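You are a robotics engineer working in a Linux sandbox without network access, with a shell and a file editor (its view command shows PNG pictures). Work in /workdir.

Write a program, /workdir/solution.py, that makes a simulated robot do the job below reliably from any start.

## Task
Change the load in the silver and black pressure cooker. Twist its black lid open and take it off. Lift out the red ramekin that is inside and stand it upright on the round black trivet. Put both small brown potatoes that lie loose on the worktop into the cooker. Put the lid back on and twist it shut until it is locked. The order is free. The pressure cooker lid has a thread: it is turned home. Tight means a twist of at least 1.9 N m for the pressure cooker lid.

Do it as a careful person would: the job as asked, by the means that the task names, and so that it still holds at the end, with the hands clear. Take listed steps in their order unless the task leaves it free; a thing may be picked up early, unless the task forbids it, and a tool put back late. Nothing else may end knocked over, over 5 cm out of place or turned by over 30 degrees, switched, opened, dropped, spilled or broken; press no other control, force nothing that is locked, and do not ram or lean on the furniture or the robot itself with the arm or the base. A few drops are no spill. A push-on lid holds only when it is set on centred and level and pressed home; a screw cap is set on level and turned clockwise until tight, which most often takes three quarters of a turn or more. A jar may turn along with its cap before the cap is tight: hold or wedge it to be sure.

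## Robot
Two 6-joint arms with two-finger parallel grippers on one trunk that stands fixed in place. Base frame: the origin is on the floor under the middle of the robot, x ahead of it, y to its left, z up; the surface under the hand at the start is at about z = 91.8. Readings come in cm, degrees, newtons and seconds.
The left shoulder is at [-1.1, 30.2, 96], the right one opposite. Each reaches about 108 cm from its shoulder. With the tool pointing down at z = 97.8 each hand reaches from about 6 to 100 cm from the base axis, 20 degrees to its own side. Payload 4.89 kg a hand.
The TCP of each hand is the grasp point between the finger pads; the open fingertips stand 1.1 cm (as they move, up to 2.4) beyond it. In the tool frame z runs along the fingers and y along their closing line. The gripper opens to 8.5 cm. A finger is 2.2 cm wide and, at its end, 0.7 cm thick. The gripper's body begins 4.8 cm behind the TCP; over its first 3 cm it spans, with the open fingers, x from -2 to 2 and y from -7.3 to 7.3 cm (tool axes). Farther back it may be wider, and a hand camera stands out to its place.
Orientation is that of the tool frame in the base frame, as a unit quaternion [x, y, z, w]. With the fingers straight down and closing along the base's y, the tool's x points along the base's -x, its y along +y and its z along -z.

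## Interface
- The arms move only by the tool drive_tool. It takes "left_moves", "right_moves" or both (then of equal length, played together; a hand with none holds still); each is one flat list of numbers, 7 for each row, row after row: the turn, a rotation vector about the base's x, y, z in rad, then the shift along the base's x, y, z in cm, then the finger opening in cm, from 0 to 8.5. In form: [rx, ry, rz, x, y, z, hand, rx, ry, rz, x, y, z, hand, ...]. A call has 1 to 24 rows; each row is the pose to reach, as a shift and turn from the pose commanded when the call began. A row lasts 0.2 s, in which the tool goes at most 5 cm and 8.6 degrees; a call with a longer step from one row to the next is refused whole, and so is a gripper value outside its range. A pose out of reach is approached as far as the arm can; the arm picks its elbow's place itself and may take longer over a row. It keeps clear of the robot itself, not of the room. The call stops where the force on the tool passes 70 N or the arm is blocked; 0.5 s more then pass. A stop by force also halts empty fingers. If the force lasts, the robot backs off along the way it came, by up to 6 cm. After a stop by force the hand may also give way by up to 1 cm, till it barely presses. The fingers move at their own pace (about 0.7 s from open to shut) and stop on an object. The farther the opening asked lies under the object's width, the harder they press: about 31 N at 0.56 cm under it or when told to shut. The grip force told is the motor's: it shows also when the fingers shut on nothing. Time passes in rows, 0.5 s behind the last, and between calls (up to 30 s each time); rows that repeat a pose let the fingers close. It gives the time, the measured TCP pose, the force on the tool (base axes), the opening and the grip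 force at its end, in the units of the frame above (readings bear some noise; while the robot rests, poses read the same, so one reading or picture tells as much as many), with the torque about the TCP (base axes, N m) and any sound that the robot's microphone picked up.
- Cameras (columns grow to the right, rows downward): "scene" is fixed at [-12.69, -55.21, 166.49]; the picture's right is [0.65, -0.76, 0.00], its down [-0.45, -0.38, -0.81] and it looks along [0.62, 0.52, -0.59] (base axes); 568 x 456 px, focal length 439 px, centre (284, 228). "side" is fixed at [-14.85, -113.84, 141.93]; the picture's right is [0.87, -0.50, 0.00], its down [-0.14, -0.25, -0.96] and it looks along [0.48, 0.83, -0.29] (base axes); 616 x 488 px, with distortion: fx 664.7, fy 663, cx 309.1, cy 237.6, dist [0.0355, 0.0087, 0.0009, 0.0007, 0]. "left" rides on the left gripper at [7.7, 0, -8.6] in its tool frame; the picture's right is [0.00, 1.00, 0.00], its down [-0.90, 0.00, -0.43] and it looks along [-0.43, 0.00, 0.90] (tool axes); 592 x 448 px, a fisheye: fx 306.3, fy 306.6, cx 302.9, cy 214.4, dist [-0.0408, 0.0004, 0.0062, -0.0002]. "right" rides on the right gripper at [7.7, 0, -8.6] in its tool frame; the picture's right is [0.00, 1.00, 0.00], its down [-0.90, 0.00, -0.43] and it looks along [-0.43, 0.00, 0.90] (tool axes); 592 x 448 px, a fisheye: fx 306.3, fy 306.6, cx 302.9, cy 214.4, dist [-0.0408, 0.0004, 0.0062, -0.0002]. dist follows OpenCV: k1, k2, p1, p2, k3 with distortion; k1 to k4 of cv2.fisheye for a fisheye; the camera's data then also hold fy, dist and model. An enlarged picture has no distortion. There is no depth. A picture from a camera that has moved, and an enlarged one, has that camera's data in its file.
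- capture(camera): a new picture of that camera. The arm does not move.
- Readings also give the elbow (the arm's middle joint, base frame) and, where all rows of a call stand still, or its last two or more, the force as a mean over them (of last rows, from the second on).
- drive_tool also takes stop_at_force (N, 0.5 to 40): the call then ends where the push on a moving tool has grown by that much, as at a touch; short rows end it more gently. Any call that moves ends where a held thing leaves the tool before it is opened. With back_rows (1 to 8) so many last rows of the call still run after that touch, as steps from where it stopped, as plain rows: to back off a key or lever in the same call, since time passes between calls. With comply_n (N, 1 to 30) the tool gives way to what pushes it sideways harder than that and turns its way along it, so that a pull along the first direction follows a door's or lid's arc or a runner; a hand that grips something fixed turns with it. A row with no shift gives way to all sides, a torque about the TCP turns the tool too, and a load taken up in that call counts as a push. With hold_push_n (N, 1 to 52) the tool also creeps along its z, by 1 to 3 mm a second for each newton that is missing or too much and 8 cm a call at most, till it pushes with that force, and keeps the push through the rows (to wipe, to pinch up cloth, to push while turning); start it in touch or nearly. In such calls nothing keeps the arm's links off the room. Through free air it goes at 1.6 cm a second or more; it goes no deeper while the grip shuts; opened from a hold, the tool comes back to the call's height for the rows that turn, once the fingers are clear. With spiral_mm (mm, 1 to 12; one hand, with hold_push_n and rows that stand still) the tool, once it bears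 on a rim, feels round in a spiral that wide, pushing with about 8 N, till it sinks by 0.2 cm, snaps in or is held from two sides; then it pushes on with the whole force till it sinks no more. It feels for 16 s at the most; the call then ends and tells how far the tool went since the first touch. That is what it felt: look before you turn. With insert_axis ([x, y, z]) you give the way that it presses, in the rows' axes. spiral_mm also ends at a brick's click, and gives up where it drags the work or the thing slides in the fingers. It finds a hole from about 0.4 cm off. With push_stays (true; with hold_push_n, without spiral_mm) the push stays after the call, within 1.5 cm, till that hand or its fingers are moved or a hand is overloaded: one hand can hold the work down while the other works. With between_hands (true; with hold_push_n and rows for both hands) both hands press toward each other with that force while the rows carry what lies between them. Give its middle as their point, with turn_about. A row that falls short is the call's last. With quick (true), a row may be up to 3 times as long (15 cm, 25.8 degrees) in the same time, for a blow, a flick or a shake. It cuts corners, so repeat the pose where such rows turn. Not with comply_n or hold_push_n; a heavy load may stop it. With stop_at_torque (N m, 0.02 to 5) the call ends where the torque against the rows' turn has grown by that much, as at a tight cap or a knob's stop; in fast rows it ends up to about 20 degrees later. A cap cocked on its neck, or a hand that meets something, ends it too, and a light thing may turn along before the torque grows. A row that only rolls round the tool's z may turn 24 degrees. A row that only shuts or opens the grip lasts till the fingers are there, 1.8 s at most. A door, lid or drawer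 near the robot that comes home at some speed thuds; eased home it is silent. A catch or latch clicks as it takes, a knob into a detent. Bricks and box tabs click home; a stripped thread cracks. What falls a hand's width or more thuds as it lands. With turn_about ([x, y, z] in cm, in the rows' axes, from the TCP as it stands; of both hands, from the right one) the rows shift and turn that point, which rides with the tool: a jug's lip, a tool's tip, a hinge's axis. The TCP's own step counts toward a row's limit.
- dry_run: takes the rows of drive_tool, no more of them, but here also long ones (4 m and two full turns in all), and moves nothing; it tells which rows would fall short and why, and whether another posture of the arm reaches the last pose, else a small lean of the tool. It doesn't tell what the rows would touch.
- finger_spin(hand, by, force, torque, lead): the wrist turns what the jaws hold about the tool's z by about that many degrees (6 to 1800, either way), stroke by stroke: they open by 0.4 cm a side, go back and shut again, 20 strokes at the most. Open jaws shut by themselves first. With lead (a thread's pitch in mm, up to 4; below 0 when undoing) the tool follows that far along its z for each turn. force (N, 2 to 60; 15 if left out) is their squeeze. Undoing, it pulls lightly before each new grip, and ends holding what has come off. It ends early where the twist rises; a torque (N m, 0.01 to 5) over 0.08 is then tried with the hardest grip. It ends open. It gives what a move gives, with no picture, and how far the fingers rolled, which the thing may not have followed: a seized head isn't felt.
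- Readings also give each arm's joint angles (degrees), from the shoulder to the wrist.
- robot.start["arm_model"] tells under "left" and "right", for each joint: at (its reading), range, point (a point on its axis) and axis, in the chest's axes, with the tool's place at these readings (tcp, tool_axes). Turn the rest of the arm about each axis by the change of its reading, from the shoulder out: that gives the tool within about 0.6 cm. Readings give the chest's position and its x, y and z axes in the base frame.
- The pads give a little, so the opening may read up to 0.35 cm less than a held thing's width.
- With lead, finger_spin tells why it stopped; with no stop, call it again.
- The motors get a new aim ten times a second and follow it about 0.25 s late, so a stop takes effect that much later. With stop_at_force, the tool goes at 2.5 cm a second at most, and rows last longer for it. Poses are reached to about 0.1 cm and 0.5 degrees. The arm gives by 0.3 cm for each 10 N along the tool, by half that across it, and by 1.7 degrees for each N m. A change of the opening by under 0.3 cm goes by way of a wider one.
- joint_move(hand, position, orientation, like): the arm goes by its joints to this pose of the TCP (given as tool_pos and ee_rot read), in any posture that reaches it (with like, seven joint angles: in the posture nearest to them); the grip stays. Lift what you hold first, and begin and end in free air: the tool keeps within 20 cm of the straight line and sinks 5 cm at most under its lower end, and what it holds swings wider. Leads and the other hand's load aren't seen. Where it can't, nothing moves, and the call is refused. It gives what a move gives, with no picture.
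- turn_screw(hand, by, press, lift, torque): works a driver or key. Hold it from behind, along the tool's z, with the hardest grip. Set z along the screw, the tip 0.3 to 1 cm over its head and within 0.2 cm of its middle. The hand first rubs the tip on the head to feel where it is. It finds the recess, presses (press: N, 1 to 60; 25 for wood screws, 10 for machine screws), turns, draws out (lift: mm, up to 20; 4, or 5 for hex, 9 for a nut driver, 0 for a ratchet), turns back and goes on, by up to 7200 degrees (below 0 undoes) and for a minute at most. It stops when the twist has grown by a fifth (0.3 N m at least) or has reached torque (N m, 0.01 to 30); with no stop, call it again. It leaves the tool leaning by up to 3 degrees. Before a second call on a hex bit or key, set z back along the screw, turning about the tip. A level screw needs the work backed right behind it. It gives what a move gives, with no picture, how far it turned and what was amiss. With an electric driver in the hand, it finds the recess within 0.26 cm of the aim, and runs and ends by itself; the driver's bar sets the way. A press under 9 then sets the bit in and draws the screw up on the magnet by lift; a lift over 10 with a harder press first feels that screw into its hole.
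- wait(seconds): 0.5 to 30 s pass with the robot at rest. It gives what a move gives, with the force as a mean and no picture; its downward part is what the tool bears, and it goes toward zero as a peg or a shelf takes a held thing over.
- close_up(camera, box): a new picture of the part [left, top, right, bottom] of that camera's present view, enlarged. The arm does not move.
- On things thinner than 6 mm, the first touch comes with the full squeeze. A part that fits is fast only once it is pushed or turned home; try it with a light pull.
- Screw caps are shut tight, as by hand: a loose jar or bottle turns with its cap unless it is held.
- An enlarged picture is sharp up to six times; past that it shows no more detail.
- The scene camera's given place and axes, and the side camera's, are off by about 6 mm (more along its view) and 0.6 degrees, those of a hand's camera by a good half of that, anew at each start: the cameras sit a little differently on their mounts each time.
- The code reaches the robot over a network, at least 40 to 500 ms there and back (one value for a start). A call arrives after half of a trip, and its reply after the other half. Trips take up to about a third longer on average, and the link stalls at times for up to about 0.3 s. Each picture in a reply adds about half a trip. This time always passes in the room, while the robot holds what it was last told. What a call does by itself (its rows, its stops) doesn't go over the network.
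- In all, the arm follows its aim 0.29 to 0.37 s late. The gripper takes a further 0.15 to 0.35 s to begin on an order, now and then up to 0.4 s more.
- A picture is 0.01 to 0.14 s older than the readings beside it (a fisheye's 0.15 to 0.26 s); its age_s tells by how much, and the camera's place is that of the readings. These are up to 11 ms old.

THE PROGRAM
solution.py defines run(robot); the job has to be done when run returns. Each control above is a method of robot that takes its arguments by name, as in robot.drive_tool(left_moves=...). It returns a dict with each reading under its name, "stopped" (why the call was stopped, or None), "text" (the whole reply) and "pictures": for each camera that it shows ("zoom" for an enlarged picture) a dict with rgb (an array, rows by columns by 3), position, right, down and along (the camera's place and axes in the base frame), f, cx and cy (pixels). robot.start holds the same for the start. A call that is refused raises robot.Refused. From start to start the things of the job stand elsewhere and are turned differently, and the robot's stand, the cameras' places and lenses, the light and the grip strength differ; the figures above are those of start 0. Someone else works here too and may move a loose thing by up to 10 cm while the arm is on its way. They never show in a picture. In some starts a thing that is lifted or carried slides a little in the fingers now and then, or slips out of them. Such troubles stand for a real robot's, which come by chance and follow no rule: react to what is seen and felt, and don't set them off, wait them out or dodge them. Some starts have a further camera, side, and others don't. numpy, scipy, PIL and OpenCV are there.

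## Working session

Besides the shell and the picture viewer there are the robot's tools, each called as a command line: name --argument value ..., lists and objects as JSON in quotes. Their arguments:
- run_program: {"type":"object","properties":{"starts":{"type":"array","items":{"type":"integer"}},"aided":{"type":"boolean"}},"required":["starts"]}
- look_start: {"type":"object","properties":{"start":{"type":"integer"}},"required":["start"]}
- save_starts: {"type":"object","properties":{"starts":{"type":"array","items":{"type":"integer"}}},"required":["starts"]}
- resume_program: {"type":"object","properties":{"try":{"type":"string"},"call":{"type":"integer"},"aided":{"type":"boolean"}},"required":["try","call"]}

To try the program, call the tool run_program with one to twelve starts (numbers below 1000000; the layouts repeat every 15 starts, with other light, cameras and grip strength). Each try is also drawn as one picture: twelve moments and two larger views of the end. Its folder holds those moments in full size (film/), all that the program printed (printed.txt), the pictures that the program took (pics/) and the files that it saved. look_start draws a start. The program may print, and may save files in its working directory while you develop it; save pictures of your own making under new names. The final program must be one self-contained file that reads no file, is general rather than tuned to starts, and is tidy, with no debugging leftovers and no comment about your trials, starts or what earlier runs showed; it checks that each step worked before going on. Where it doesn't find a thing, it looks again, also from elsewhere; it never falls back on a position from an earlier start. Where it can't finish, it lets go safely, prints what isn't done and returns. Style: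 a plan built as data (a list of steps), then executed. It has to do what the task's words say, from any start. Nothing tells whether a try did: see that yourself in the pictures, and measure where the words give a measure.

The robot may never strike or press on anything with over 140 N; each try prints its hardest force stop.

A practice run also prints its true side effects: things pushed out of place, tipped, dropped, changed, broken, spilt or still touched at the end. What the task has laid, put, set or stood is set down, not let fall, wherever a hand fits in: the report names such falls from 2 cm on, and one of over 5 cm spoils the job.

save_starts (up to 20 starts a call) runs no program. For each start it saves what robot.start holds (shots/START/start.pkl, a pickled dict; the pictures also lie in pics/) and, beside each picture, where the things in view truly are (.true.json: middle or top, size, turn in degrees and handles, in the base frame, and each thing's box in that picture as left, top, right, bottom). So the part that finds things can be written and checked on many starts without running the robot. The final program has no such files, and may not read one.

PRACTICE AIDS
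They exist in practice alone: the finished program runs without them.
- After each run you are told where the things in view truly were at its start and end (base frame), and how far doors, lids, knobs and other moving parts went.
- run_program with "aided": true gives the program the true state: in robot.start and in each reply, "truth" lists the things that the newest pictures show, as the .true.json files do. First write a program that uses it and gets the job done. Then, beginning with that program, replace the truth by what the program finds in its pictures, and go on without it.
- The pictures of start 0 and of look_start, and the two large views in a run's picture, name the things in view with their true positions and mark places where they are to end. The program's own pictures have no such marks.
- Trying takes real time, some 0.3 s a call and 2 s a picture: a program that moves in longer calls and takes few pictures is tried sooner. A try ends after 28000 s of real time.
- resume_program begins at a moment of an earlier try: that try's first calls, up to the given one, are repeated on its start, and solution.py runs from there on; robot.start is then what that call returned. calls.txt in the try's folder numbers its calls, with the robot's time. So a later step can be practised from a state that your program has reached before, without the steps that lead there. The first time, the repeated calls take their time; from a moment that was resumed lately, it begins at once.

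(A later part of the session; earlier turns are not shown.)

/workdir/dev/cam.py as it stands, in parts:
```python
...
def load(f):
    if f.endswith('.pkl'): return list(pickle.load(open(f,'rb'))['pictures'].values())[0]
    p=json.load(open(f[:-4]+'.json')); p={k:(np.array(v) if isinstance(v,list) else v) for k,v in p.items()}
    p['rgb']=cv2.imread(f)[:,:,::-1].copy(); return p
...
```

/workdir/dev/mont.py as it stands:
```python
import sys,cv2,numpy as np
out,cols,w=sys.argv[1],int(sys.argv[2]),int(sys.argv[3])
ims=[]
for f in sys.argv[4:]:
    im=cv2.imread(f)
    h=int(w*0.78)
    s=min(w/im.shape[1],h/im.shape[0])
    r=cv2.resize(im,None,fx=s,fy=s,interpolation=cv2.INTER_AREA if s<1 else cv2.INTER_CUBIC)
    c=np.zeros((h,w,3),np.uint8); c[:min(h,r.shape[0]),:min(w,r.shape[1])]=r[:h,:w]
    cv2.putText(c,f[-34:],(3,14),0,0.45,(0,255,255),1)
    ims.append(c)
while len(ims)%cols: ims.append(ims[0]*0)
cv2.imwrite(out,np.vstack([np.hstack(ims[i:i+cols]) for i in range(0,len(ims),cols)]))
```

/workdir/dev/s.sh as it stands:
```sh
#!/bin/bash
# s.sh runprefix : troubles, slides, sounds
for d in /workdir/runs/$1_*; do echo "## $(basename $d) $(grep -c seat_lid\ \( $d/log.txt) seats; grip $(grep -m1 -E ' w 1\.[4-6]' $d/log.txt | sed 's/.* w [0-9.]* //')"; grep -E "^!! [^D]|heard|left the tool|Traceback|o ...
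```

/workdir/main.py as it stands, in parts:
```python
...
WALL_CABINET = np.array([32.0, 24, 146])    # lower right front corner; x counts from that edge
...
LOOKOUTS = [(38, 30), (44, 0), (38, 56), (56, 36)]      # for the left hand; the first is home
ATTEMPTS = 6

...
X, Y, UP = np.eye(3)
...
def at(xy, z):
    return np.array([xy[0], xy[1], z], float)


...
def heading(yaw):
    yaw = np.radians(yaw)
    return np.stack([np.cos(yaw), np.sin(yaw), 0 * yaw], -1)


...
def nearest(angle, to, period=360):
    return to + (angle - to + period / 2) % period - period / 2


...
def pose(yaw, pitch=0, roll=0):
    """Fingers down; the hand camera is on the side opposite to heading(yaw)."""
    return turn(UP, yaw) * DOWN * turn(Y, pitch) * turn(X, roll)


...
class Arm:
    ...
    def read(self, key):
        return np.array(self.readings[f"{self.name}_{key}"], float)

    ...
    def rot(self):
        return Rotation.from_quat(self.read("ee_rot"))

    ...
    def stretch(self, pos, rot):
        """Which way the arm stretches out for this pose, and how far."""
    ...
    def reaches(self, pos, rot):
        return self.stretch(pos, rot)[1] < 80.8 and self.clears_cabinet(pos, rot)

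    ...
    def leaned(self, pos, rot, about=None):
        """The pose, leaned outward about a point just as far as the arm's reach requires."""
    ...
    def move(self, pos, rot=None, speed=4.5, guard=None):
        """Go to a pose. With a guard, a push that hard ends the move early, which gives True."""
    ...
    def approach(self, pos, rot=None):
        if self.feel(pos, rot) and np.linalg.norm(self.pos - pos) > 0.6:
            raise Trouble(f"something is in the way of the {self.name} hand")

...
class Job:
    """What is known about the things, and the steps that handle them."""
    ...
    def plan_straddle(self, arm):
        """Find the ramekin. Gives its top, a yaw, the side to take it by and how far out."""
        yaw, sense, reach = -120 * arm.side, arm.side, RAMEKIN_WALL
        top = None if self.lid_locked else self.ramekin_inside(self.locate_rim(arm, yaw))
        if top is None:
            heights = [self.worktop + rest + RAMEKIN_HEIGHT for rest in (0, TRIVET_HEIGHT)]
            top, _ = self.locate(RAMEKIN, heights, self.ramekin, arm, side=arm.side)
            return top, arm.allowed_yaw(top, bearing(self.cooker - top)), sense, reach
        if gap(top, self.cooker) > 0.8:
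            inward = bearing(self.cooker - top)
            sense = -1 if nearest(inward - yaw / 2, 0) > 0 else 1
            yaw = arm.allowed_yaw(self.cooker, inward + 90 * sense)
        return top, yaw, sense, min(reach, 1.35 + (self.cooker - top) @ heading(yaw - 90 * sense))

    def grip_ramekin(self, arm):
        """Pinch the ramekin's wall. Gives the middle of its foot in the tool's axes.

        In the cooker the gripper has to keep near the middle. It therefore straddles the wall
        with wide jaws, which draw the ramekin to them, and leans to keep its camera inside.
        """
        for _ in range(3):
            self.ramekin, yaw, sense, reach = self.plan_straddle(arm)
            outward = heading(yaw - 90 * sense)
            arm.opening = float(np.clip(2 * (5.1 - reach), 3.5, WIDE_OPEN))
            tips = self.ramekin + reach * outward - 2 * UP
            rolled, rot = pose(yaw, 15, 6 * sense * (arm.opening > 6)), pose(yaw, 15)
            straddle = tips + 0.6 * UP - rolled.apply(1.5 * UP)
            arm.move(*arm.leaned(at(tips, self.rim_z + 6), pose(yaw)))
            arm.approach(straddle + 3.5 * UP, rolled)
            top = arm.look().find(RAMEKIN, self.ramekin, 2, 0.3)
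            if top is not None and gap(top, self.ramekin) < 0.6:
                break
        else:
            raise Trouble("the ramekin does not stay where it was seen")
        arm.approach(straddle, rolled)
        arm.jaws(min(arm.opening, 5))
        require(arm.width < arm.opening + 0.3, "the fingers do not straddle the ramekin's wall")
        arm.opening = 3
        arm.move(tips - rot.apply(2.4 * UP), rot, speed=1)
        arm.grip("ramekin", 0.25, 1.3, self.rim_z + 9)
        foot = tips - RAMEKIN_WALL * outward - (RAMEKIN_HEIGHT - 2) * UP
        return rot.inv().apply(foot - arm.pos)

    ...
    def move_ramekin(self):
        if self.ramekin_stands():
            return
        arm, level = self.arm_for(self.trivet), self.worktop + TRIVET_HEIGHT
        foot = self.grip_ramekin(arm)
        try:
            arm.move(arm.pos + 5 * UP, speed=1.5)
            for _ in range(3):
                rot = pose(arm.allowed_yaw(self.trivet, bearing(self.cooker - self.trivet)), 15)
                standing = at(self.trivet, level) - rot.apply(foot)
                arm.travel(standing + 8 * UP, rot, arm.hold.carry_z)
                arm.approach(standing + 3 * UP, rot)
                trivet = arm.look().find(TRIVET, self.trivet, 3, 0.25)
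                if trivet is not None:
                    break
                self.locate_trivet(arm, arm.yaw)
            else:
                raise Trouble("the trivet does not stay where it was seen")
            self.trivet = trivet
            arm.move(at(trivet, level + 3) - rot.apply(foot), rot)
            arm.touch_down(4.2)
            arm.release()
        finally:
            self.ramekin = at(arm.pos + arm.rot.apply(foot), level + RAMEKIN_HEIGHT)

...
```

```bash
cd /workdir && cp main.py dev/main_021.py && dev/s.sh 021; cat dev/l.sh; dev/l.sh 021_start57 62 104 170
```

```text
## 021_start55 1 seats; grip 43 
## 021_start56 1 seats; grip 26 
72 153.8 l 58.7 0.1 105.09 R -120 15 0 F -0.06 0.01 0.29 T 0.03 w 0.02 19 row 8 (left hand): the held thing left the tool; the commanded pose is now the measured one
!! Trying to stand the ramekin on the trivet: the ramekin slipped out of the fingers.
## 021_start57 1 seats; grip 28 
74 176.6 l 70.93 -3.98 104.49 R -34 13 0 F 0.8 -0.1 0.3 T 0.01 w 3.52 0 left hand out of reach, approached as far as the arm can: row 15 (row 15: joint 3 at its end (1 is
80 187.0 l 71.15 -4.17 101.6 R -34 15 0 F 0.2 0.3 -1.1 T -0.02 w 0.64 28 left hand out of reach, approached as far as the arm can: row 3 (row 3: joint 3 at its end (1 is 
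!! Trying to stand the ramekin on the trivet: the left arm fell short.
93 225.4 l 70.87 -3.95 104.57 R -33 13 0 F -0.2 0.5 0.8 T 0.0 w 3.49 0 left hand out of reach, approached as far as the arm can: row 15 (row 15: joint 3 at its end (1 is 
99 236.1 l 71.22 -4.19 101.28 R -32 15 0 F 0.2 0.8 -1.0 T -0.01 w 0.64 27 left hand out of reach, approached as far as the arm can: row 3 (row 3: joint 3 at its end (1 is
!! Trying to stand the ramekin on the trivet: the left arm fell short.
112 274.5 l 70.82 -3.92 103.41 R -29 14 0 F 0.3 -0.5 -0.5 T -0.01 w 3.54 0 left hand out of reach, approached as far as the arm can: row 17 (row 17: joint 3 at its end (1
118 284.6 l 71.19 -4.09 101.56 R -29 15 0 F 0.3 0.2 -2.0 T -0.03 w 0.62 27 left hand out of reach, approached as far as the arm can: row 3 (row 3: joint 3 at its end (1 i
!! Trying to stand the ramekin on the trivet: the left arm fell short.
137 334.4 l 71.05 -3.94 102.44 R -26 15 0 F -0.3 0.6 -0.1 T -0.02 w 0.0 23 left hand out of reach, approached as far as the arm can: row 4 (row 4: joint 3 at its end (1 i
!! Trying to stand the ramekin on the trivet: the ramekin slipped out of the fingers.
138 335.3 l 71.04 -3.94 102.42 R -26 15 0 F 0.7 -0.4 -0.4 T 0.03 w 0.0 22 row 1 (left hand): the held thing left the tool; the commanded pose is now the measured one
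155 381.0 l 70.98 -3.93 102.72 R -16 15 0 F 0.5 0.5 -1.6 T -0.01 w 0.65 28 left hand out of reach, approached as far as the arm can: row 4 (row 4: joint 3 at its end (1 i
!! Trying to stand the ramekin on the trivet: the left arm fell short.
175 433.4 l 70.78 -3.65 103.8 R -15 15 0 F -0.2 0.1 -2.6 T -0.02 w 0.69 28 left hand out of reach, approached as far as the arm can: row 5 (row 5: joint 3 at its end (1 i
## 021_start58 1 seats; grip 39 
## 021_start59 1 seats; grip 27 
169 382.7 l 59.76 65.14 103.48 R -53 0 0 F 0.9 2.0 -1.7 T 0.0 w 0.01 22 row 4 (left hand): the held thing left the tool; the commanded pose is now the measured one
!! Trying to put the lid on and twist it tight: the lid slipped out of the fingers.
## 021_start60 1 seats; grip 39 
## 021_start61 1 seats; grip 23 
   . measure_lid_in_hand -> 0.53 (-0.15 0.01 5.57) 
## 021_start62 1 seats; grip 36 
   . measure_lid_in_hand -> 0.88 (-0.07 -0.13 5.96) 
## 021_start63 1 seats; grip 25 
## 021_start64 1 seats; grip 38 
   . measure_lid_in_hand -> 0.54 (-0.09 -0.04 5.72) 
## 021_start65 1 seats; grip 40 
165 388.0 l 52.27 56.44 101.65 R -53 0 0 F 0.96 -0.41 0.21 T -0.01 w 0.0 30 row 8 (left hand): the held thing left the tool; the commanded pose is now the measured one
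!! Trying to put the lid on and twist it tight: the lid slipped out of the fingers.
## 021_start66 1 seats; grip 43 
   . measure_lid_in_hand -> 0.54 (-0.00 0.09 5.59) 
#!/bin/bash
# l.sh run from to
awk -v a=$2 -v b=$3 '{if($1+0>0)n=$1; if(n>=a&&n<=b)print}' /workdir/runs/$1/log.txt | sed -e 's/; the commanded.*//; s/ ([a-z]* hand)://' | cut -c1-${4:-150}
   62 look locate look_down
   . find trivet (57.23 37.56 93.25) 18 0.55 [93.25] -> (57.41 37.62 93.03)  
   . find ramekin (57.41 37.62 98.25) 6 0.50 -> None  
== grip_ramekin left
63 147.5 l 66.17 -5.52 125.64 R -120 -2 10 F 0.9 0.6 -0.2 T 0.01 w 8.52 0 
64 149.0 l 66.3 -5.68 125.65 R -120 -1 10 F -0.18 -0.24 -0.13 T -0.04 w 8.52 0 
   65 look locate look_down
   . find open cooker (70.16 -5.05 108.24) 18 0.55 [108.35] -> (70.07 -5.04 108.19)  
   . find ramekin (70.07 -5.04 99.45) 6 -> (70.11 -4.90 99.49)  
66 151.9 l 68.94 -4.3 114.46 R -120 0 0 F -0.15 -0.39 -0.13 T -0.05 w 7.61 0 
67 158.3 l 68.94 -4.71 102.94 R -120 15 -6 F 0.03 0.12 -0.18 T 0.01 w 7.61 0 
   68 look move_ramekin grip_ramekin
   . find ramekin (70.11 -4.90 99.49) 2 0.30 -> None  
69 161.9 l 69.03 -4.56 125.89 R -116 12 14 F -0.01 -0.04 -0.06 T -0.02 w 7.63 0 
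70 164.1 l 66.19 -5.69 125.6 R -120 -1 10 F -0.12 -0.01 -0.33 T -0.01 w 7.63 0 
71 165.6 l 66.2 -5.69 125.59 R -120 -1 10 F -0.02 0.07 0.02 T 0.0 w 8.54 0 
   72 look locate look_down
   . find open cooker (70.07 -5.04 108.19) 18 0.55 [108.35] -> (70.05 -5.01 108.19)  
   . find ramekin (70.05 -5.01 99.45) 6 -> (68.42 -7.42 99.69)  
73 171.3 l 70.72 -3.96 114.43 R -34 0 0 F -0.05 0.03 -0.01 T -0.01 w 3.52 0 
74 176.6 l 70.93 -3.98 104.49 R -34 13 0 F 0.8 -0.1 0.3 T 0.01 w 3.52 0 left hand out of reach, approached as far as the arm can: row 15 (row 15: joint 3 at its end (1 is
   75 look move_ramekin grip_ramekin
   . find ramekin (68.42 -7.42 99.69) 2 0.30 -> (68.59 -7.58 99.51)  
76 180.6 l 71.07 -4.06 99.68 R -34 15 0 F 0.08 -0.23 0.01 T 0.02 w 3.52 0 
77 181.9 l 71.07 -4.06 99.68 R -34 15 0 F 0.23 -0.07 0.21 T -0.01 w 3.52 0 
78 183.7 l 71.23 -4.24 100.03 R -34 15 0 F -0.01 0.39 0.07 T 0.03 w 3.06 0 
79 185.4 l 71.22 -4.23 100.11 R -35 15 0 F -0.76 0.11 0.79 T -0.06 w 0.69 28 
80 187.0 l 71.15 -4.17 101.6 R -34 15 0 F 0.2 0.3 -1.1 T -0.02 w 0.64 28 left hand out of reach, approached as far as the arm can: row 3 (row 3: joint 3 at its end (1 is 
!! Trying to stand the ramekin on the trivet: the left arm fell short.
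== let_go
81 189.6 l 71.21 -4.15 100.25 R -34 15 -1 F -0.8 -0.2 -0.7 T -0.02 w 0.64 27 row 9 TOUCH
82 191.3 l 71.25 -4.15 100.25 R -34 15 -1 F -0.9 -0.1 -1.4 T -0.04 w 0.64 27 row 4 TOUCH
83 193.1 l 71.25 -4.15 100.26 R -34 15 0 F -0.15 0.07 -0.2 T 0.03 w 2.67 0 
84 197.1 l 71.25 -4.07 109.29 R -34 5 0 F 0.06 0.17 0.04 T 0.0 w 2.67 0 
== move_ramekin
85 199.8 l 71.25 -4.1 125.85 R -34 -15 -1 F 0.19 0.2 0.29 T 0.01 w 2.67 0 
86 204.4 l 57.35 37.55 125.82 R -5 0 0 F 0.04 0.2 -0.14 T 0.02 w 2.67 0 
87 206.8 l 57.35 37.54 125.81 R -5 0 0 F -0.1 -0.05 0.17 T 0.05 w 8.51 0 
   88 look locate look_down
   . find trivet (57.41 37.62 93.03) 18 0.55 [93.25] -> (57.40 37.61 93.05)  
   . find ramekin (57.40 37.61 98.25) 6 0.50 -> None  
== grip_ramekin left
89 213.0 l 66.16 -5.26 125.73 R -120 -1 10 F -0.2 0.4 0.4 T 0.0 w 8.51 0 
90 214.5 l 66.28 -5.4 125.72 R -120 -1 10 F -0.15 -0.31 -0.23 T -0.03 w 8.51 0 
   91 look locate look_down
   . find open cooker (70.05 -5.01 108.19) 18 0.55 [108.35] -> (70.04 -5.03 108.21)  
   . find ramekin (70.04 -5.03 99.45) 6 -> (68.70 -7.12 99.58)  
92 220.1 l 70.83 -4.07 114.27 R -33 0 0 F 0.24 0.11 -0.11 T 0.0 w 3.49 0 
93 225.4 l 70.87 -3.95 104.57 R -33 13 0 F -0.2 0.5 0.8 T 0.0 w 3.49 0 left hand out of reach, approached as far as the arm can: row 15 (row 15: joint 3 at its end (1 is 
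   94 look move_ramekin grip_ramekin
   . find ramekin (68.70 -7.12 99.58) 2 0.30 -> (68.84 -7.21 99.51)  
95 229.5 l 71.18 -4.04 99.52 R -33 15 0 F -0.02 0.13 -0.13 T -0.03 w 3.49 0 
96 230.8 l 71.18 -4.03 99.51 R -33 15 0 F -0.15 -0.07 0.02 T 0.01 w 3.49 0 
97 232.6 l 71.22 -4.24 99.82 R -32 15 0 F 0.04 0.31 0.03 T 0.01 w 2.98 0 
98 234.5 l 71.21 -4.25 99.86 R -32 15 0 F -0.31 -0.05 0.53 T -0.05 w 0.7 28 
99 236.1 l 71.22 -4.19 101.28 R -32 15 0 F 0.2 0.8 -1.0 T -0.01 w 0.64 27 left hand out of reach, approached as far as the arm can: row 3 (row 3: joint 3 at its end (1 is
!! Trying to stand the ramekin on the trivet: the left arm fell short.
== let_go
100 238.6 l 71.24 -4.3 99.99 R -32 15 0 F 0.8 -0.4 -0.5 T 0.01 w 0.64 27 row 9 TOUCH
101 240.1 l 71.24 -4.22 99.99 R -32 15 0 F 0.0 -0.6 -0.8 T -0.01 w 0.64 28 row 4 TOUCH
102 241.8 l 71.19 -4.3 100.02 R -32 15 0 F 0.17 0.12 -0.17 T 0.0 w 2.68 0 
103 245.8 l 71.22 -4.25 109.38 R -32 5 -1 F 0.21 0.07 -0.17 T 0.02 w 2.68 0 
== move_ramekin
104 248.5 l 71.12 -4.33 125.88 R -32 -15 -2 F -0.18 -0.12 0.38 T 0.02 w 2.68 0 
```

```bash
cd /workdir && ls shots | tr '\n' ' '; cat > dev/t_reach.py <<'EOF'
import sys,pickle; sys.path.insert(0,'/workdir')
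from main import *
class R: start=pickle.load(open('/workdir/shots/12/start.pkl','rb'))
j=Job(R); a=j.arms[0]; a.cabinet=WALL_CABINET+46*X
print(a.base)
for p,y,pi in [((71.15,-4.17,101.6),-34,15),((70.93,-3.98,104.49),-34,13),((71.22,-4.19,101.28),-32,15),((70.78,-3.65,103.8),-15,15),((71.22,-4.23,100.1),-34,15)]:
    print(a.stretch(np.array(p),pose(y,pi)))
for c in [(70,-5),(70,0),(65,-5),(75,-5)]:
    print(c,[(y,round(a.stretch(at(c,100)+0.6*heading(y),pose(y,15))[1],1)) for y in range(-170,150,20)])
EOF
./py dev/t_reach.py | sed 's/np.float64//g'; dev/l.sh 021_start57 168 190 150
```

```text
0 1 10 11 12 13 14 15 16 17 18 19 2 3 4 5 6 7 8 9 [ 5.99 42.01 95.98]
((-26.278744152507983), (81.75117240658388))
((-26.15382325180228), (81.75890539678713))
((-26.123874118393896), (81.69059085681916))
((-24.66836300983978), (81.73339226544815))
((-26.29408731322095), (81.27023706805353))
(70, -5) [(-170, (68.7)), (-150, (70.8)), (-130, (73.3)), (-110, (75.8)), (-90, (78.2)), (-70, (80.0)), (-50, (81.0)), (-30, (81.3)), (-10, (80.6)), (10, (79.2)), (30, (77.1)), (50, (74.6)), (70, (72.0)), (90, (69.6)), (110, (67.8)), (130, (66.7))]
(70, 0) [(-170, (65.7)), (-150, (67.8)), (-130, (70.2)), (-110, (72.8)), (-90, (75.2)), (-70, (77.0)), (-50, (78.2)), (-30, (78.6)), (-10, (78.1)), (10, (76.8)), (30, (74.8)), (50, (72.4)), (70, (69.7)), (90, (67.3)), (110, (65.3)), (130, (64.1))]
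(65, -5) [(-170, (65.2)), (-150, (67.4)), (-130, (69.9)), (-110, (72.4)), (-90, (74.7)), (-70, (76.4)), (-50, (77.4)), (-30, (77.5)), (-10, (76.8)), (10, (75.3)), (30, (73.2)), (50, (70.6)), (70, (68.0)), (90, (65.7)), (110, (63.9)), (130, (62.9))]
(75, -5) [(-170, (72.4)), (-150, (74.4)), (-130, (76.9)), (-110, (79.4)), (-90, (81.8)), (-70, (83.7)), (-50, (84.8)), (-30, (85.1)), (-10, (84.6)), (10, (83.2)), (30, (81.2)), (50, (78.7)), (70, (76.1)), (90, (73.7)), (110, (71.8)), (130, (70.6))]
168 416.9 l 70.36 -3.72 114.4 R -15 0 0 F 0.0 0.01 0.1 T -0.02 w 3.52 0 
169 423.2 l 70.82 -3.81 103.14 R -15 15 0 F -0.5 0.25 0.06 T 0.03 w 3.52 0 
   170 look move_ramekin grip_ramekin
   . find ramekin (69.39 -7.51 99.61) 2 0.30 -> (69.59 -7.57 99.51)  
171 426.7 l 70.78 -3.88 99.68 R -15 15 0 F 0.37 0.1 -0.13 T -0.01 w 3.52 0 
172 428.0 l 70.77 -3.88 99.68 R -15 15 0 F 0.11 0.06 0.02 T 0.0 w 3.52 0 
173 429.8 l 70.93 -3.89 99.92 R -15 15 0 F -0.11 0.05 0.06 T 0.01 w 3.05 0 
174 431.5 l 70.96 -3.85 99.99 R -15 15 0 F -0.73 0.21 1.31 T -0.05 w 0.7 28 
175 433.4 l 70.78 -3.65 103.8 R -15 15 0 F -0.2 0.1 -2.6 T -0.02 w 0.69 28 left hand out of reach, approached as far as the arm can: row 5 (row 5: joi
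176 436.0 l 70.75 -3.79 117.38 R -15 -1 -6 F -0.09 0.12 -2.03 T 0.02 w 0.69 28 
177 440.5 l 61.77 38.27 117.32 R -73 15 0 F 0.07 0.25 -1.59 T -0.02 w 0.65 28 
178 442.8 l 61.67 38.26 106.69 R -73 15 0 F 0.23 0.1 -2.24 T 0.0 w 0.65 28 
179 446.5 l 61.71 38.27 101.59 R -73 15 0 F -0.06 0.12 -2.01 T -0.01 w 0.65 28 
   180 look move_ramekin
   . find trivet (57.42 37.64 93.05) 3 0.25 -> (57.40 37.55 93.33)  
181 448.6 l 61.61 38.22 101.59 R -74 15 0 F -0.36 -0.13 -1.94 T 0.02 w 0.65 28 
182 451.6 l 61.59 38.23 99.61 R -74 15 0 F 0.6 -0.9 -1.9 T -0.01 w 0.65 28 row 11 TOUCH
183 453.2 l 61.61 38.25 99.51 R -74 15 0 F -0.4 0.5 -1.4 T 0.02 w 0.65 28 row 4 TOUCH
184 455.0 l 61.62 38.25 99.52 R -74 15 0 F -0.08 0.11 -0.45 T 0.01 w 2.73 0 
185 458.3 l 61.64 38.07 125.83 R -74 15 0 F -0.29 0.28 0.42 T 0.02 w 2.73 0 
186 462.8 l 57.39 37.74 125.87 R -5 0 0 F -0.01 0.17 -0.29 T -0.01 w 2.73 0 
187 464.8 l 57.39 37.74 125.86 R -5 0 0 F 0.06 0.11 0.09 T -0.03 w 8.52 0 
   188 look locate look_down
   . find trivet (57.40 37.55 93.33) 18 0.55 [93.25] -> (57.39 37.64 93.06)  
   . find ramekin (57.39 37.64 98.25) 6 0.50 -> (57.76 37.98 98.06)  
   . check_ramekin -> None  ('[(-0.46 0.42 -0.56) (0.35 0.23 -0.14)]', np.float64(91.85000000000001), '(61.03 62.83 91.80)')
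== load_potato 1
189 468.3 l 37.93 30.02 128.86 R 0 -22 0 F -0.23 0.17 -0.23 T -0.01 w 8.52 0 
190 472.7 r 70.68 -4.86 126.02 R 30 -7 0 F -0.02 0.06 0.14 T 0.0 w 8.52 0 
```

```bash
cd /workdir && ./py - <<'EOF'
s=open('main.py').read()
def rep(a,b):
    global s
    assert s.count(a)==1,(a,s.count(a))
    s=s.replace(a,b)
rep("""            sense = -1 if nearest(inward - yaw / 2, 0) > 0 else 1
""","""            sense = -1 if nearest(inward - yaw / 2, 0) > 0 else 1
            if not arm.reaches(at(self.cooker, top[2]), pose(inward + 90 * sense, 11)):
                sense = -sense
""")
rep("""            arm.approach(straddle + 3.5 * UP, rolled)
""","""            arm.approach(*arm.leaned(straddle + 3.5 * UP, rolled))
""")
rep("""        arm.approach(straddle, rolled)
""","""        arm.approach(*arm.leaned(straddle, rolled, tips))
""")
rep("""        arm.move(tips - rot.apply(2.4 * UP), rot, speed=1)
""","""        pos, rot = arm.leaned(tips - rot.apply(2.4 * UP), rot, tips)
        arm.move(pos, rot, speed=1)
""")
rep("""            arm.move(arm.pos + 5 * UP, speed=1.5)
""","""            arm.move(*arm.leaned(arm.pos + 5 * UP, arm.rot), speed=1.5)
""")
rep("ATTEMPTS = 6","ATTEMPTS = 8")
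open('main.py','w').write(s)
EOF
./mk; grep -n "arm\.\(move\|approach\|feel\)(" main.py | grep -v leaned
cat >> dev/t_reach.py <<'EOF'
print('potato')
for arm in j.arms:
  for c in [(70,-5),(65,5)]:
    print(arm.name,c,max(round(arm.stretch(at(c,107.3)+4*heading(y),pose(y,-10))[1],1) for y in range(-170,190,10)), 'lid',round(arm.stretch(at(c,116.5),pose(0))[1],1))
EOF
./py dev/t_reach.py | sed 's/np.float64//g' | tail -5
```

```text
639:        arm.approach(at(still_there, self.lid[2] + 6.2), rot)
647:        arm.move(at(middle, foot + LID_GRIP), rot)
667:                arm.move(start)
694:            if not arm.feel(flat + UP, pose(self.seat_yaw)):
733:            arm.move(above, rot, speed=1)
734:            arm.move(above, rot, speed=1)
743:            arm.move(arm.pos + 0.5 * UP)
841:        arm.move(pos, rot, speed=1)
864:                arm.approach(standing + 3 * UP, rot)
872:            arm.move(at(trivet, level + 3) - rot.apply(foot), rot)
934:        arm.approach(pos, rot)
960:        arm.approach(at(place, self.rim_z - 1), rot)
961:        arm.feel(at(place, self.floor_z + 4.5), rot, guard=3)
965:        arm.move(at(place, self.rim_z), rot, speed=2)
983:                if arm.pos[2] < hold.pos[2] + 3.5 or not arm.feel(hold.pos + 2 * UP, hold.rot):
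984:                    arm.feel(hold.pos - 2 * UP, hold.rot, speed=0.4)
potato
left (70, -5) 77.9 lid 81.6
left (65, 5) 69.3 lid 73.5
right (70, -5) 73.1 lid 77.0
right (65, 5) 74.4 lid 78.3
```

```bash
cd /workdir && cat dev/v.py | head -30; ls runs/021_start57 | head -8; grep -n "look find_potato survey\|look find_room survey" runs/021_start{57,60,63,66}/log.txt | head -12; ./py - <<'EOF'
import json,glob
for i in range(15):
    f=glob.glob(f'/workdir/shots/{i}/pics/*scene*.true.json')[0]
    t=json.load(open(f)); t=t if isinstance(t,list) else t.get('things',t)
    print(i,[ (x.get('centre') or x.get('middle')) for x in t if x['name']=='pressure cooker'])
EOF
```

```text
# v.py out cols width run:n run:n ...
import sys,pickle,cv2,numpy as np,subprocess,os
out,cols,w=sys.argv[1:4]; fs=[]
for a in sys.argv[4:]:
    r,ns=a.split(':')
    for n in ns.split(','):
        p=pickle.load(open(f'runs/{r}/v{int(n):03d}.pkl','rb'))[0]
        f=f'/tmp/{r}_{n}.png'; cv2.imwrite(f,np.array(p['rgb'],np.uint8)[...,::-1]); fs.append(f)
subprocess.run([sys.executable,'dev/mont.py',out,cols,w]+fs)
calls.txt
film
film.png
log.txt
pics
printed.txt
solution.py
v003.pkl
runs/021_start57/log.txt:28:   16 look find_room survey
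runs/021_start57/log.txt:282:   193 look find_potato survey
runs/021_start57/log.txt:322:   221 look find_potato survey
runs/021_start60/log.txt:28:   16 look find_room survey
runs/021_start60/log.txt:131:   90 look find_potato survey
runs/021_start60/log.txt:170:   117 look find_potato survey
runs/021_start63/log.txt:28:   16 look find_room survey
runs/021_start63/log.txt:132:   91 look find_potato survey
runs/021_start63/log.txt:172:   119 look find_potato survey
runs/021_start66/log.txt:28:   16 look find_room survey
runs/021_start66/log.txt:129:   88 look find_potato survey
runs/021_start66/log.txt:169:   116 look find_potato survey
0 [[60.0, 0.0, 100.0]]
1 [[65.0, 5.0, 100.0]]
2 [[65.0, 0.0, 100.0]]
3 [[60.0, -5.0, 100.0]]
4 [[60.0, 0.0, 100.0]]
5 [[60.0, -5.0, 100.0]]
6 [[65.0, 0.0, 100.0]]
7 [[70.0, 0.0, 100.0]]
8 [[65.0, 5.0, 100.0]]
9 [[60.0, 5.0, 100.0]]
10 [[65.0, 5.0, 100.0]]
11 [[60.0, 0.0, 100.0]]
12 [[70.0, -5.0, 100.0]]
13 [[60.0, 0.0, 100.0]]
14 [[65.0, 0.0, 100.0]]
```

View /workdir/runs/021_start57/film.png

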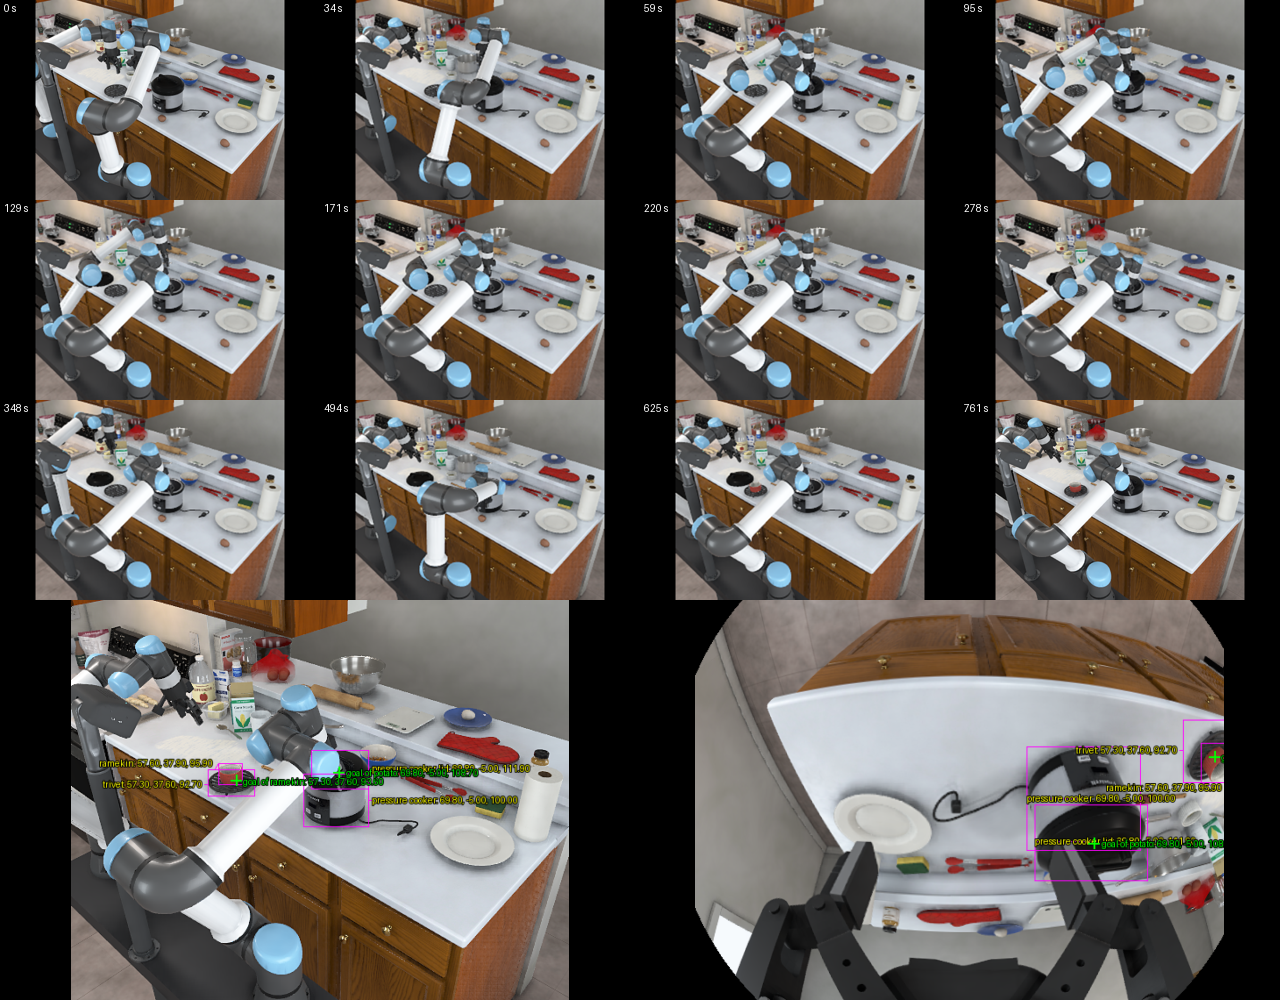

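run_program --starts '[57,72,87,102,67,68,69,117]'

```text
start 57: the program ran to its end; ended at 1496 s after 768 calls; force stops 0; side effects: none; picture: runs/022_start57/film.png
truly, at the start (base frame, cm): pressure cooker middle [70.0, -5.0, 100.0], turned -90.0 degrees; trivet top [57.3, 37.6, 93.6], turned 104.0 degrees; potato middle [54.1, -14.1, 93.5], turned 84.0 degrees; potato middle [60.6, -58.5, 93.9], turned -76.0 degrees; pressure cooker lid middle [70.0, -5.0, 111.9], turned -90.0 degrees; cooker cook key middle [59.0, -2.7, 96.2], slid to -0.0 (shut 0.0, open 0.2); cooker off key middle [59.0, -7.3, 96.2], slid to -0.0 (shut 0.0, open 0.2)
truly, at the end (base frame, cm): pressure cooker middle [70.0, -5.0, 100.0], turned -90.0 degrees; trivet top [57.3, 37.6, 93.6], turned 104.0 degrees; potato middle [54.1, -14.1, 93.5], turned 84.0 degrees; potato middle [60.6, -58.5, 93.9], turned -76.0 degrees; trivet middle [57.3, 37.6, 92.7], turned 104.0 degrees; cooker off key middle [59.0, -7.3, 96.2], slid to -0.0 (shut 0.0, open 0.2)
truly, parts that move: cooker cook key slides from 0 (shut) to 2 (open) mm: -0 at the start, -0 to -0 on the way, -0 at the end; cooker off key slides from 0 (shut) to 2 (open) mm: -0 at the start, -0 to -0 on the way, -0 at the end; linen drawer slides from 0 (shut) to 400 (open) mm: 0 at the start, 0 to 0 on the way, 0 at the end
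46 Trying to twist the lid open and lay it aside: the lid slipped out of the fingers.
151 Trying to twist the lid open and lay it aside: the lid was not found.
250 Trying to twist the lid open and lay it aside: the lid was not found.
357 Trying to twist the lid open and lay it aside: the lid was not found.
458 Trying to twist the lid open and lay it aside: the lid was not found.
559 Trying to twist the lid open and lay it aside: the lid was not found.
662 Trying to twist the lid open and lay it aside: the lid was not found.
767 Trying to twist the lid open and lay it aside: the lid was not found.
768 Not done: twist the lid open and lay it aside; stand the ramekin on the trivet; put the first potato into the cooker; put the second potato into the cooker; put the lid on and twist it tight; see that the ramekin still stands; take the hands clear.

start 72: the program ran to its end; ended at 516 s after 248 calls; force stops 0; side effects: none; picture: runs/022_start72/film.png
truly, at the start (base frame, cm): pressure cooker middle [70.0, -5.0, 100.0], turned -90.0 degrees; trivet top [57.3, 37.6, 93.6], turned 104.0 degrees; potato middle [54.1, -14.1, 93.5], turned 85.0 degrees; potato middle [60.6, -58.5, 93.9], turned -76.0 degrees; pressure cooker lid middle [70.0, -5.0, 111.9], turned -90.0 degrees; cooker off key middle [59.0, -7.3, 96.2], slid to -0.0 (shut 0.0, open 0.2); cooker cook key middle [59.0, -2.7, 96.2], slid to -0.0 (shut 0.0, open 0.2)
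truly, at the end (base frame, cm): pressure cooker middle [70.0, -5.0, 100.0], turned -91.0 degrees; ramekin middle [57.5, 37.3, 95.9], turned -52.0 degrees; trivet top [57.3, 37.6, 93.6], turned 104.0 degrees; potato middle [69.9, -0.6, 96.5], turned 94.0 degrees; potato middle [69.9, -9.2, 96.9], turned 109.0 degrees; trivet middle [57.3, 37.6, 92.7], turned 104.0 degrees; pressure cooker lid middle [70.0, -5.0, 111.9], turned -104.0 degrees; cooker off key middle [59.0, -7.2, 96.2], slid to -0.0 (shut 0.0, open 0.2)
truly, parts that move: cooker off key slides from 0 (shut) to 2 (open) mm: -0 at the start, -0 to -0 on the way, -0 at the end; cooker cook key slides from 0 (shut) to 2 (open) mm: -0 at the start, -0 to -0 on the way, -0 at the end; linen drawer slides from 0 (shut) to 400 (open) mm: 0 at the start, 0 to 0 on the way, 0 at the end; corn starch box flap turns from 0 (shut) to 170 (open) degrees: 100 at the start, 100 to 100 on the way, 100 at the end; baking soda box flap turns from 0 (shut) to 170 (open) degrees: 84 at the start, 84 to 84 on the way, 84 at the end; cutlery drawer slides from 0 (shut) to 400 (open) mm: 0 at the start, 0 to 0 on the way, 0 at the end; end drawer slides from 0 (shut) to 400 (open) mm: 0 at the start, 0 to 0 on the way, 0 at the end
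172 Trying to put the lid on and twist it tight: the lid slipped out of the fingers.
248 Done: the ramekin is on the trivet and both potatoes are in the locked cooker.

start 87: the program ran to its end; ended at 505 s after 216 calls; force stops 0; side effects: none; picture: runs/022_start87/film.png
truly, at the start (base frame, cm): pressure cooker middle [70.0, -5.0, 100.0], turned -90.0 degrees; trivet top [57.3, 37.6, 93.6], turned 104.0 degrees; potato middle [54.1, -14.1, 93.5], turned 84.0 degrees; potato middle [60.6, -58.5, 93.9], turned -76.0 degrees; pressure cooker lid middle [70.0, -5.0, 111.9], turned -90.0 degrees; cooker off key middle [59.0, -7.3, 96.2], slid to -0.0 (shut 0.0, open 0.2); cooker cook key middle [59.0, -2.7, 96.2], slid to -0.0 (shut 0.0, open 0.2)
truly, at the end (base frame, cm): pressure cooker middle [69.9, -5.0, 100.0], turned -91.0 degrees; ramekin middle [57.3, 37.4, 95.9], turned -136.0 degrees; trivet top [57.3, 37.6, 93.6], turned 104.0 degrees; potato middle [69.8, -0.5, 96.5], turned 93.0 degrees; potato middle [69.9, -8.9, 96.9], turned 100.0 degrees; trivet middle [57.3, 37.6, 92.7], turned 104.0 degrees; pressure cooker lid middle [69.9, -5.0, 111.9], turned -90.0 degrees; cooker off key middle [58.8, -7.1, 96.2], slid to -0.0 (shut 0.0, open 0.2)
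truly, parts that move: cooker off key slides from 0 (shut) to 2 (open) mm: -0 at the start, -0 to -0 on the way, -0 at the end; cooker cook key slides from 0 (shut) to 2 (open) mm: -0 at the start, -0 to -0 on the way, -0 at the end; linen drawer slides from 0 (shut) to 400 (open) mm: 0 at the start, 0 to 0 on the way, 0 at the end; corn starch box flap turns from 0 (shut) to 170 (open) degrees: 100 at the start, 100 to 100 on the way, 100 at the end; baking soda box flap turns from 0 (shut) to 170 (open) degrees: 84 at the start, 84 to 84 on the way, 84 at the end; cutlery drawer slides from 0 (shut) to 400 (open) mm: 0 at the start, 0 to 0 on the way, 0 at the end; utensil drawer slides from 0 (shut) to 400 (open) mm: 0 at the start, 0 to 0 on the way, 0 at the end; end drawer slides from 0 (shut) to 400 (open) mm: 0 at the start, 0 to 0 on the way, 0 at the end
216 Done: the ramekin is on the trivet and both potatoes are in the locked cooker.

start 102: the program ran to its end; ended at 471 s after 208 calls; force stops 0; side effects: none; picture: runs/022_start102/film.png
truly, at the start (base frame, cm): pressure cooker middle [70.0, -5.0, 100.0], turned -90.0 degrees; trivet top [57.3, 37.6, 93.6], turned 104.0 degrees; potato middle [54.1, -14.1, 93.5], turned 84.0 degrees; potato middle [60.6, -58.5, 93.9], turned -76.0 degrees; pressure cooker lid middle [70.0, -5.0, 111.9], turned -90.0 degrees; cooker off key middle [59.0, -7.3, 96.2], slid to -0.0 (shut 0.0, open 0.2); cooker cook key middle [59.0, -2.7, 96.2], slid to -0.0 (shut 0.0, open 0.2)
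truly, at the end (base frame, cm): pressure cooker middle [69.9, -4.9, 100.0], turned -92.0 degrees; ramekin middle [57.1, 37.1, 95.9], turned -49.0 degrees; trivet top [57.3, 37.6, 93.6], turned 104.0 degrees; potato middle [69.9, -0.6, 96.5], turned 92.0 degrees; potato middle [69.8, -9.0, 96.9], turned 116.0 degrees; trivet middle [57.3, 37.6, 92.7], turned 104.0 degrees; pressure cooker lid middle [69.9, -4.9, 111.9], turned -91.0 degrees
truly, parts that move: cooker off key slides from 0 (shut) to 2 (open) mm: -0 at the start, -0 to -0 on the way, -0 at the end; cooker cook key slides from 0 (shut) to 2 (open) mm: -0 at the start, -0 to -0 on the way, -0 at the end; linen drawer slides from 0 (shut) to 400 (open) mm: 0 at the start, 0 to 0 on the way, 0 at the end; corn starch box flap turns from 0 (shut) to 170 (open) degrees: 100 at the start, 100 to 100 on the way, 100 at the end; baking soda box flap turns from 0 (shut) to 170 (open) degrees: 84 at the start, 84 to 84 on the way, 84 at the end; cutlery drawer slides from 0 (shut) to 400 (open) mm: 0 at the start, 0 to 0 on the way, 0 at the end; utensil drawer slides from 0 (shut) to 400 (open) mm: 0 at the start, 0 to 0 on the way, 0 at the end; end drawer slides from 0 (shut) to 400 (open) mm: 0 at the start, 0 to 0 on the way, 0 at the end
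208 Done: the ramekin is on the trivet and both potatoes are in the locked cooker.

start 67: the program ran to its end; ended at 459 s after 218 calls; force stops 0; side effects: potato was dropped, not set down; potato was let fall 11 cm into its place; picture: runs/022_start67/film.png
truly, at the start (base frame, cm): pressure cooker middle [70.0, 0.0, 100.0], turned -90.0 degrees; trivet top [53.1, 45.0, 93.6], turned -95.0 degrees; potato middle [78.1, -16.5, 93.9], turned 76.0 degrees; potato middle [65.3, -24.9, 93.9], turned -146.0 degrees; pressure cooker lid middle [70.0, 0.0, 111.9], turned -90.0 degrees; cooker cook key middle [59.0, 2.3, 96.2], slid to -0.0 (shut 0.0, open 0.2); cooker off key middle [59.0, -2.3, 96.2], slid to -0.0 (shut 0.0, open 0.2); trivet middle [53.1, 45.0, 92.7], turned -95.0 degrees
truly, at the end (base frame, cm): pressure cooker middle [70.0, 0.0, 100.0], turned -90.0 degrees; ramekin middle [53.0, 44.6, 95.9], turned -42.0 degrees; trivet top [53.1, 45.0, 93.6], turned -95.0 degrees; potato middle [68.0, -5.8, 96.5], turned -3.0 degrees; potato middle [70.0, 4.0, 96.9], turned -88.0 degrees; trivet middle [53.1, 45.0, 92.7], turned -95.0 degrees
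truly, parts that move: cooker cook key slides from 0 (shut) to 2 (open) mm: -0 at the start, -0 to -0 on the way, -0 at the end; cooker off key slides from 0 (shut) to 2 (open) mm: -0 at the start, -0 to -0 on the way, -0 at the end; linen drawer slides from 0 (shut) to 400 (open) mm: 0 at the start, 0 to 0 on the way, 0 at the end; corn starch box flap turns from 0 (shut) to 170 (open) degrees: 100 at the start, 100 to 100 on the way, 100 at the end; baking soda box flap turns from 0 (shut) to 170 (open) degrees: 84 at the start, 84 to 84 on the way, 84 at the end; cutlery drawer slides from 0 (shut) to 400 (open) mm: 0 at the start, 0 to 0 on the way, 0 at the end; utensil drawer slides from 0 (shut) to 400 (open) mm: 0 at the start, 0 to 0 on the way, 0 at the end; end drawer slides from 0 (shut) to 400 (open) mm: 0 at the start, 0 to 0 on the way, 0 at the end
137 Trying to put the second potato into the cooker: the potato slipped out of the fingers.
218 Done: the ramekin is on the trivet and both potatoes are in the locked cooker.

start 68: the program ran to its end; ended at 477 s after 203 calls; force stops 0; side effects: none; picture: runs/022_start68/film.png
truly, at the start (base frame, cm): pressure cooker middle [65.0, 5.0, 100.0], turned -90.0 degrees; trivet top [50.7, 31.9, 93.6], turned -7.0 degrees; potato middle [60.7, -21.5, 93.5], turned -78.0 degrees; potato middle [50.3, -14.1, 93.9], turned -18.0 degrees; pressure cooker lid middle [65.0, 5.0, 111.9], turned -90.0 degrees; cooker off key middle [54.0, 2.7, 96.2], slid to -0.0 (shut 0.0, open 0.2); cooker cook key middle [54.0, 7.3, 96.2], slid to -0.0 (shut 0.0, open 0.2); trivet middle [50.7, 31.9, 92.7], turned -7.0 degrees
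truly, at the end (base frame, cm): pressure cooker middle [65.0, 5.1, 100.0], turned -91.0 degrees; ramekin middle [50.7, 31.4, 95.9], turned -37.0 degrees; trivet top [50.7, 31.9, 93.6], turned -6.0 degrees; potato middle [64.9, 9.4, 96.5], turned -109.0 degrees; potato middle [65.0, 0.3, 96.9], turned -86.0 degrees; trivet middle [50.7, 31.9, 92.7], turned -6.0 degrees; pressure cooker lid middle [65.0, 5.1, 111.9], turned -90.0 degrees; cooker cook key middle [54.0, 7.5, 96.2], slid to -0.0 (shut 0.0, open 0.2)
truly, parts that move: cooker off key slides from 0 (shut) to 2 (open) mm: -0 at the start, -0 to -0 on the way, -0 at the end; cooker cook key slides from 0 (shut) to 2 (open) mm: -0 at the start, -0 to -0 on the way, -0 at the end; linen drawer slides from 0 (shut) to 400 (open) mm: 0 at the start, 0 to 0 on the way, 0 at the end; corn starch box flap turns from 0 (shut) to 170 (open) degrees: 100 at the start, 100 to 100 on the way, 100 at the end; cutlery drawer slides from 0 (shut) to 400 (open) mm: 0 at the start, 0 to 0 on the way, 0 at the end; utensil drawer slides from 0 (shut) to 400 (open) mm: 0 at the start, 0 to 0 on the way, 0 at the end; end drawer slides from 0 (shut) to 400 (open) mm: 0 at the start, 0 to 0 on the way, 0 at the end
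203 Done: the ramekin is on the trivet and both potatoes are in the locked cooker.

start 69: the program ran to its end; ended at 506 s after 206 calls; force stops 0; side effects: none; picture: runs/022_start69/film.png
truly, at the start (base frame, cm): pressure cooker middle [60.0, 5.0, 100.0], turned -90.0 degrees; trivet top [47.6, 45.2, 93.6], turned -47.0 degrees; potato middle [39.7, -10.7, 93.5], turned 169.0 degrees; potato middle [52.4, -52.5, 93.9], turned 121.0 degrees; pressure cooker lid middle [60.0, 5.0, 111.9], turned -90.0 degrees; cooker cook key middle [49.0, 7.3, 96.2], slid to -0.0 (shut 0.0, open 0.2); cooker off key middle [49.0, 2.7, 96.2], slid to -0.0 (shut 0.0, open 0.2); pressure cooker cord middle [64.0, -18.9, 94.7]; pressure cooker plug middle [67.0, -22.0, 92.9], turned -90.0 degrees
truly, at the end (base frame, cm): pressure cooker middle [60.0, 5.0, 100.0], turned -91.0 degrees; ramekin middle [47.4, 44.8, 95.9], turned -49.0 degrees; trivet top [47.6, 45.2, 93.6], turned -47.0 degrees; potato middle [60.3, 0.6, 96.5], turned 83.0 degrees; potato middle [59.8, 9.8, 96.9], turned 120.0 degrees; pressure cooker lid middle [60.0, 5.0, 111.9], turned -90.0 degrees; trivet middle [47.6, 45.2, 92.7], turned -47.0 degrees; cooker cook key middle [49.1, 7.4, 96.2], slid to -0.0 (shut 0.0, open 0.2); cooker off key middle [49.0, 2.9, 96.2], slid to -0.0 (shut 0.0, open 0.2); pressure cooker cord middle [63.9, -18.9, 94.7]
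truly, parts that move: cooker cook key slides from 0 (shut) to 2 (open) mm: -0 at the start, -0 to -0 on the way, -0 at the end; cooker off key slides from 0 (shut) to 2 (open) mm: -0 at the start, -0 to -0 on the way, -0 at the end; linen drawer slides from 0 (shut) to 400 (open) mm: 0 at the start, 0 to 0 on the way, 0 at the end; corn starch box flap turns from 0 (shut) to 170 (open) degrees: 100 at the start, 100 to 100 on the way, 100 at the end; baking soda box flap turns from 0 (shut) to 170 (open) degrees: 84 at the start, 84 to 84 on the way, 84 at the end; cutlery drawer slides from 0 (shut) to 400 (open) mm: 0 at the start, 0 to 0 on the way, 0 at the end; utensil drawer slides from 0 (shut) to 400 (open) mm: 0 at the start, 0 to 0 on the way, 0 at the end; end drawer slides from 0 (shut) to 400 (open) mm: 0 at the start, 0 to 0 on the way, 0 at the end
206 Done: the ramekin is on the trivet and both potatoes are in the locked cooker.

start 117: the program ran to its end; ended at 473 s after 221 calls; force stops 0; side effects: none; picture: runs/022_start117/film.png
truly, at the start (base frame, cm): pressure cooker middle [70.0, -5.0, 100.0], turned -90.0 degrees; trivet top [57.3, 37.6, 93.6], turned 104.0 degrees; potato middle [54.1, -14.1, 93.5], turned 84.0 degrees; potato middle [60.6, -58.5, 93.9], turned -76.0 degrees; pressure cooker lid middle [70.0, -5.0, 111.9], turned -90.0 degrees; cooker cook key middle [59.0, -2.7, 96.2], slid to -0.0 (shut 0.0, open 0.2); cooker off key middle [59.0, -7.3, 96.2], slid to -0.0 (shut 0.0, open 0.2)
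truly, at the end (base frame, cm): pressure cooker middle [70.0, -5.0, 100.0], turned -92.0 degrees; ramekin middle [57.0, 37.6, 95.9], turned 169.0 degrees; trivet top [57.3, 37.6, 93.6], turned 104.0 degrees; potato middle [70.0, -0.6, 96.5], turned 91.0 degrees; potato middle [69.8, -9.0, 96.9], turned 113.0 degrees; trivet middle [57.3, 37.6, 92.7], turned 104.0 degrees; pressure cooker lid middle [70.0, -5.0, 111.9], turned -92.0 degrees
truly, parts that move: cooker cook key slides from 0 (shut) to 2 (open) mm: -0 at the start, -0 to -0 on the way, -0 at the end; cooker off key slides from 0 (shut) to 2 (open) mm: -0 at the start, -0 to -0 on the way, -0 at the end; linen drawer slides from 0 (shut) to 400 (open) mm: 0 at the start, 0 to 0 on the way, 0 at the end; corn starch box flap turns from 0 (shut) to 170 (open) degrees: 100 at the start, 100 to 100 on the way, 100 at the end; baking soda box flap turns from 0 (shut) to 170 (open) degrees: 84 at the start, 84 to 84 on the way, 84 at the end; cutlery drawer slides from 0 (shut) to 400 (open) mm: 0 at the start, 0 to 0 on the way, 0 at the end; utensil drawer slides from 0 (shut) to 400 (open) mm: 0 at the start, 0 to 0 on the way, 0 at the end; end drawer slides from 0 (shut) to 400 (open) mm: 0 at the start, 0 to 0 on the way, 0 at the end
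221 Done: the ramekin is on the trivet and both potatoes are in the locked cooker.
```

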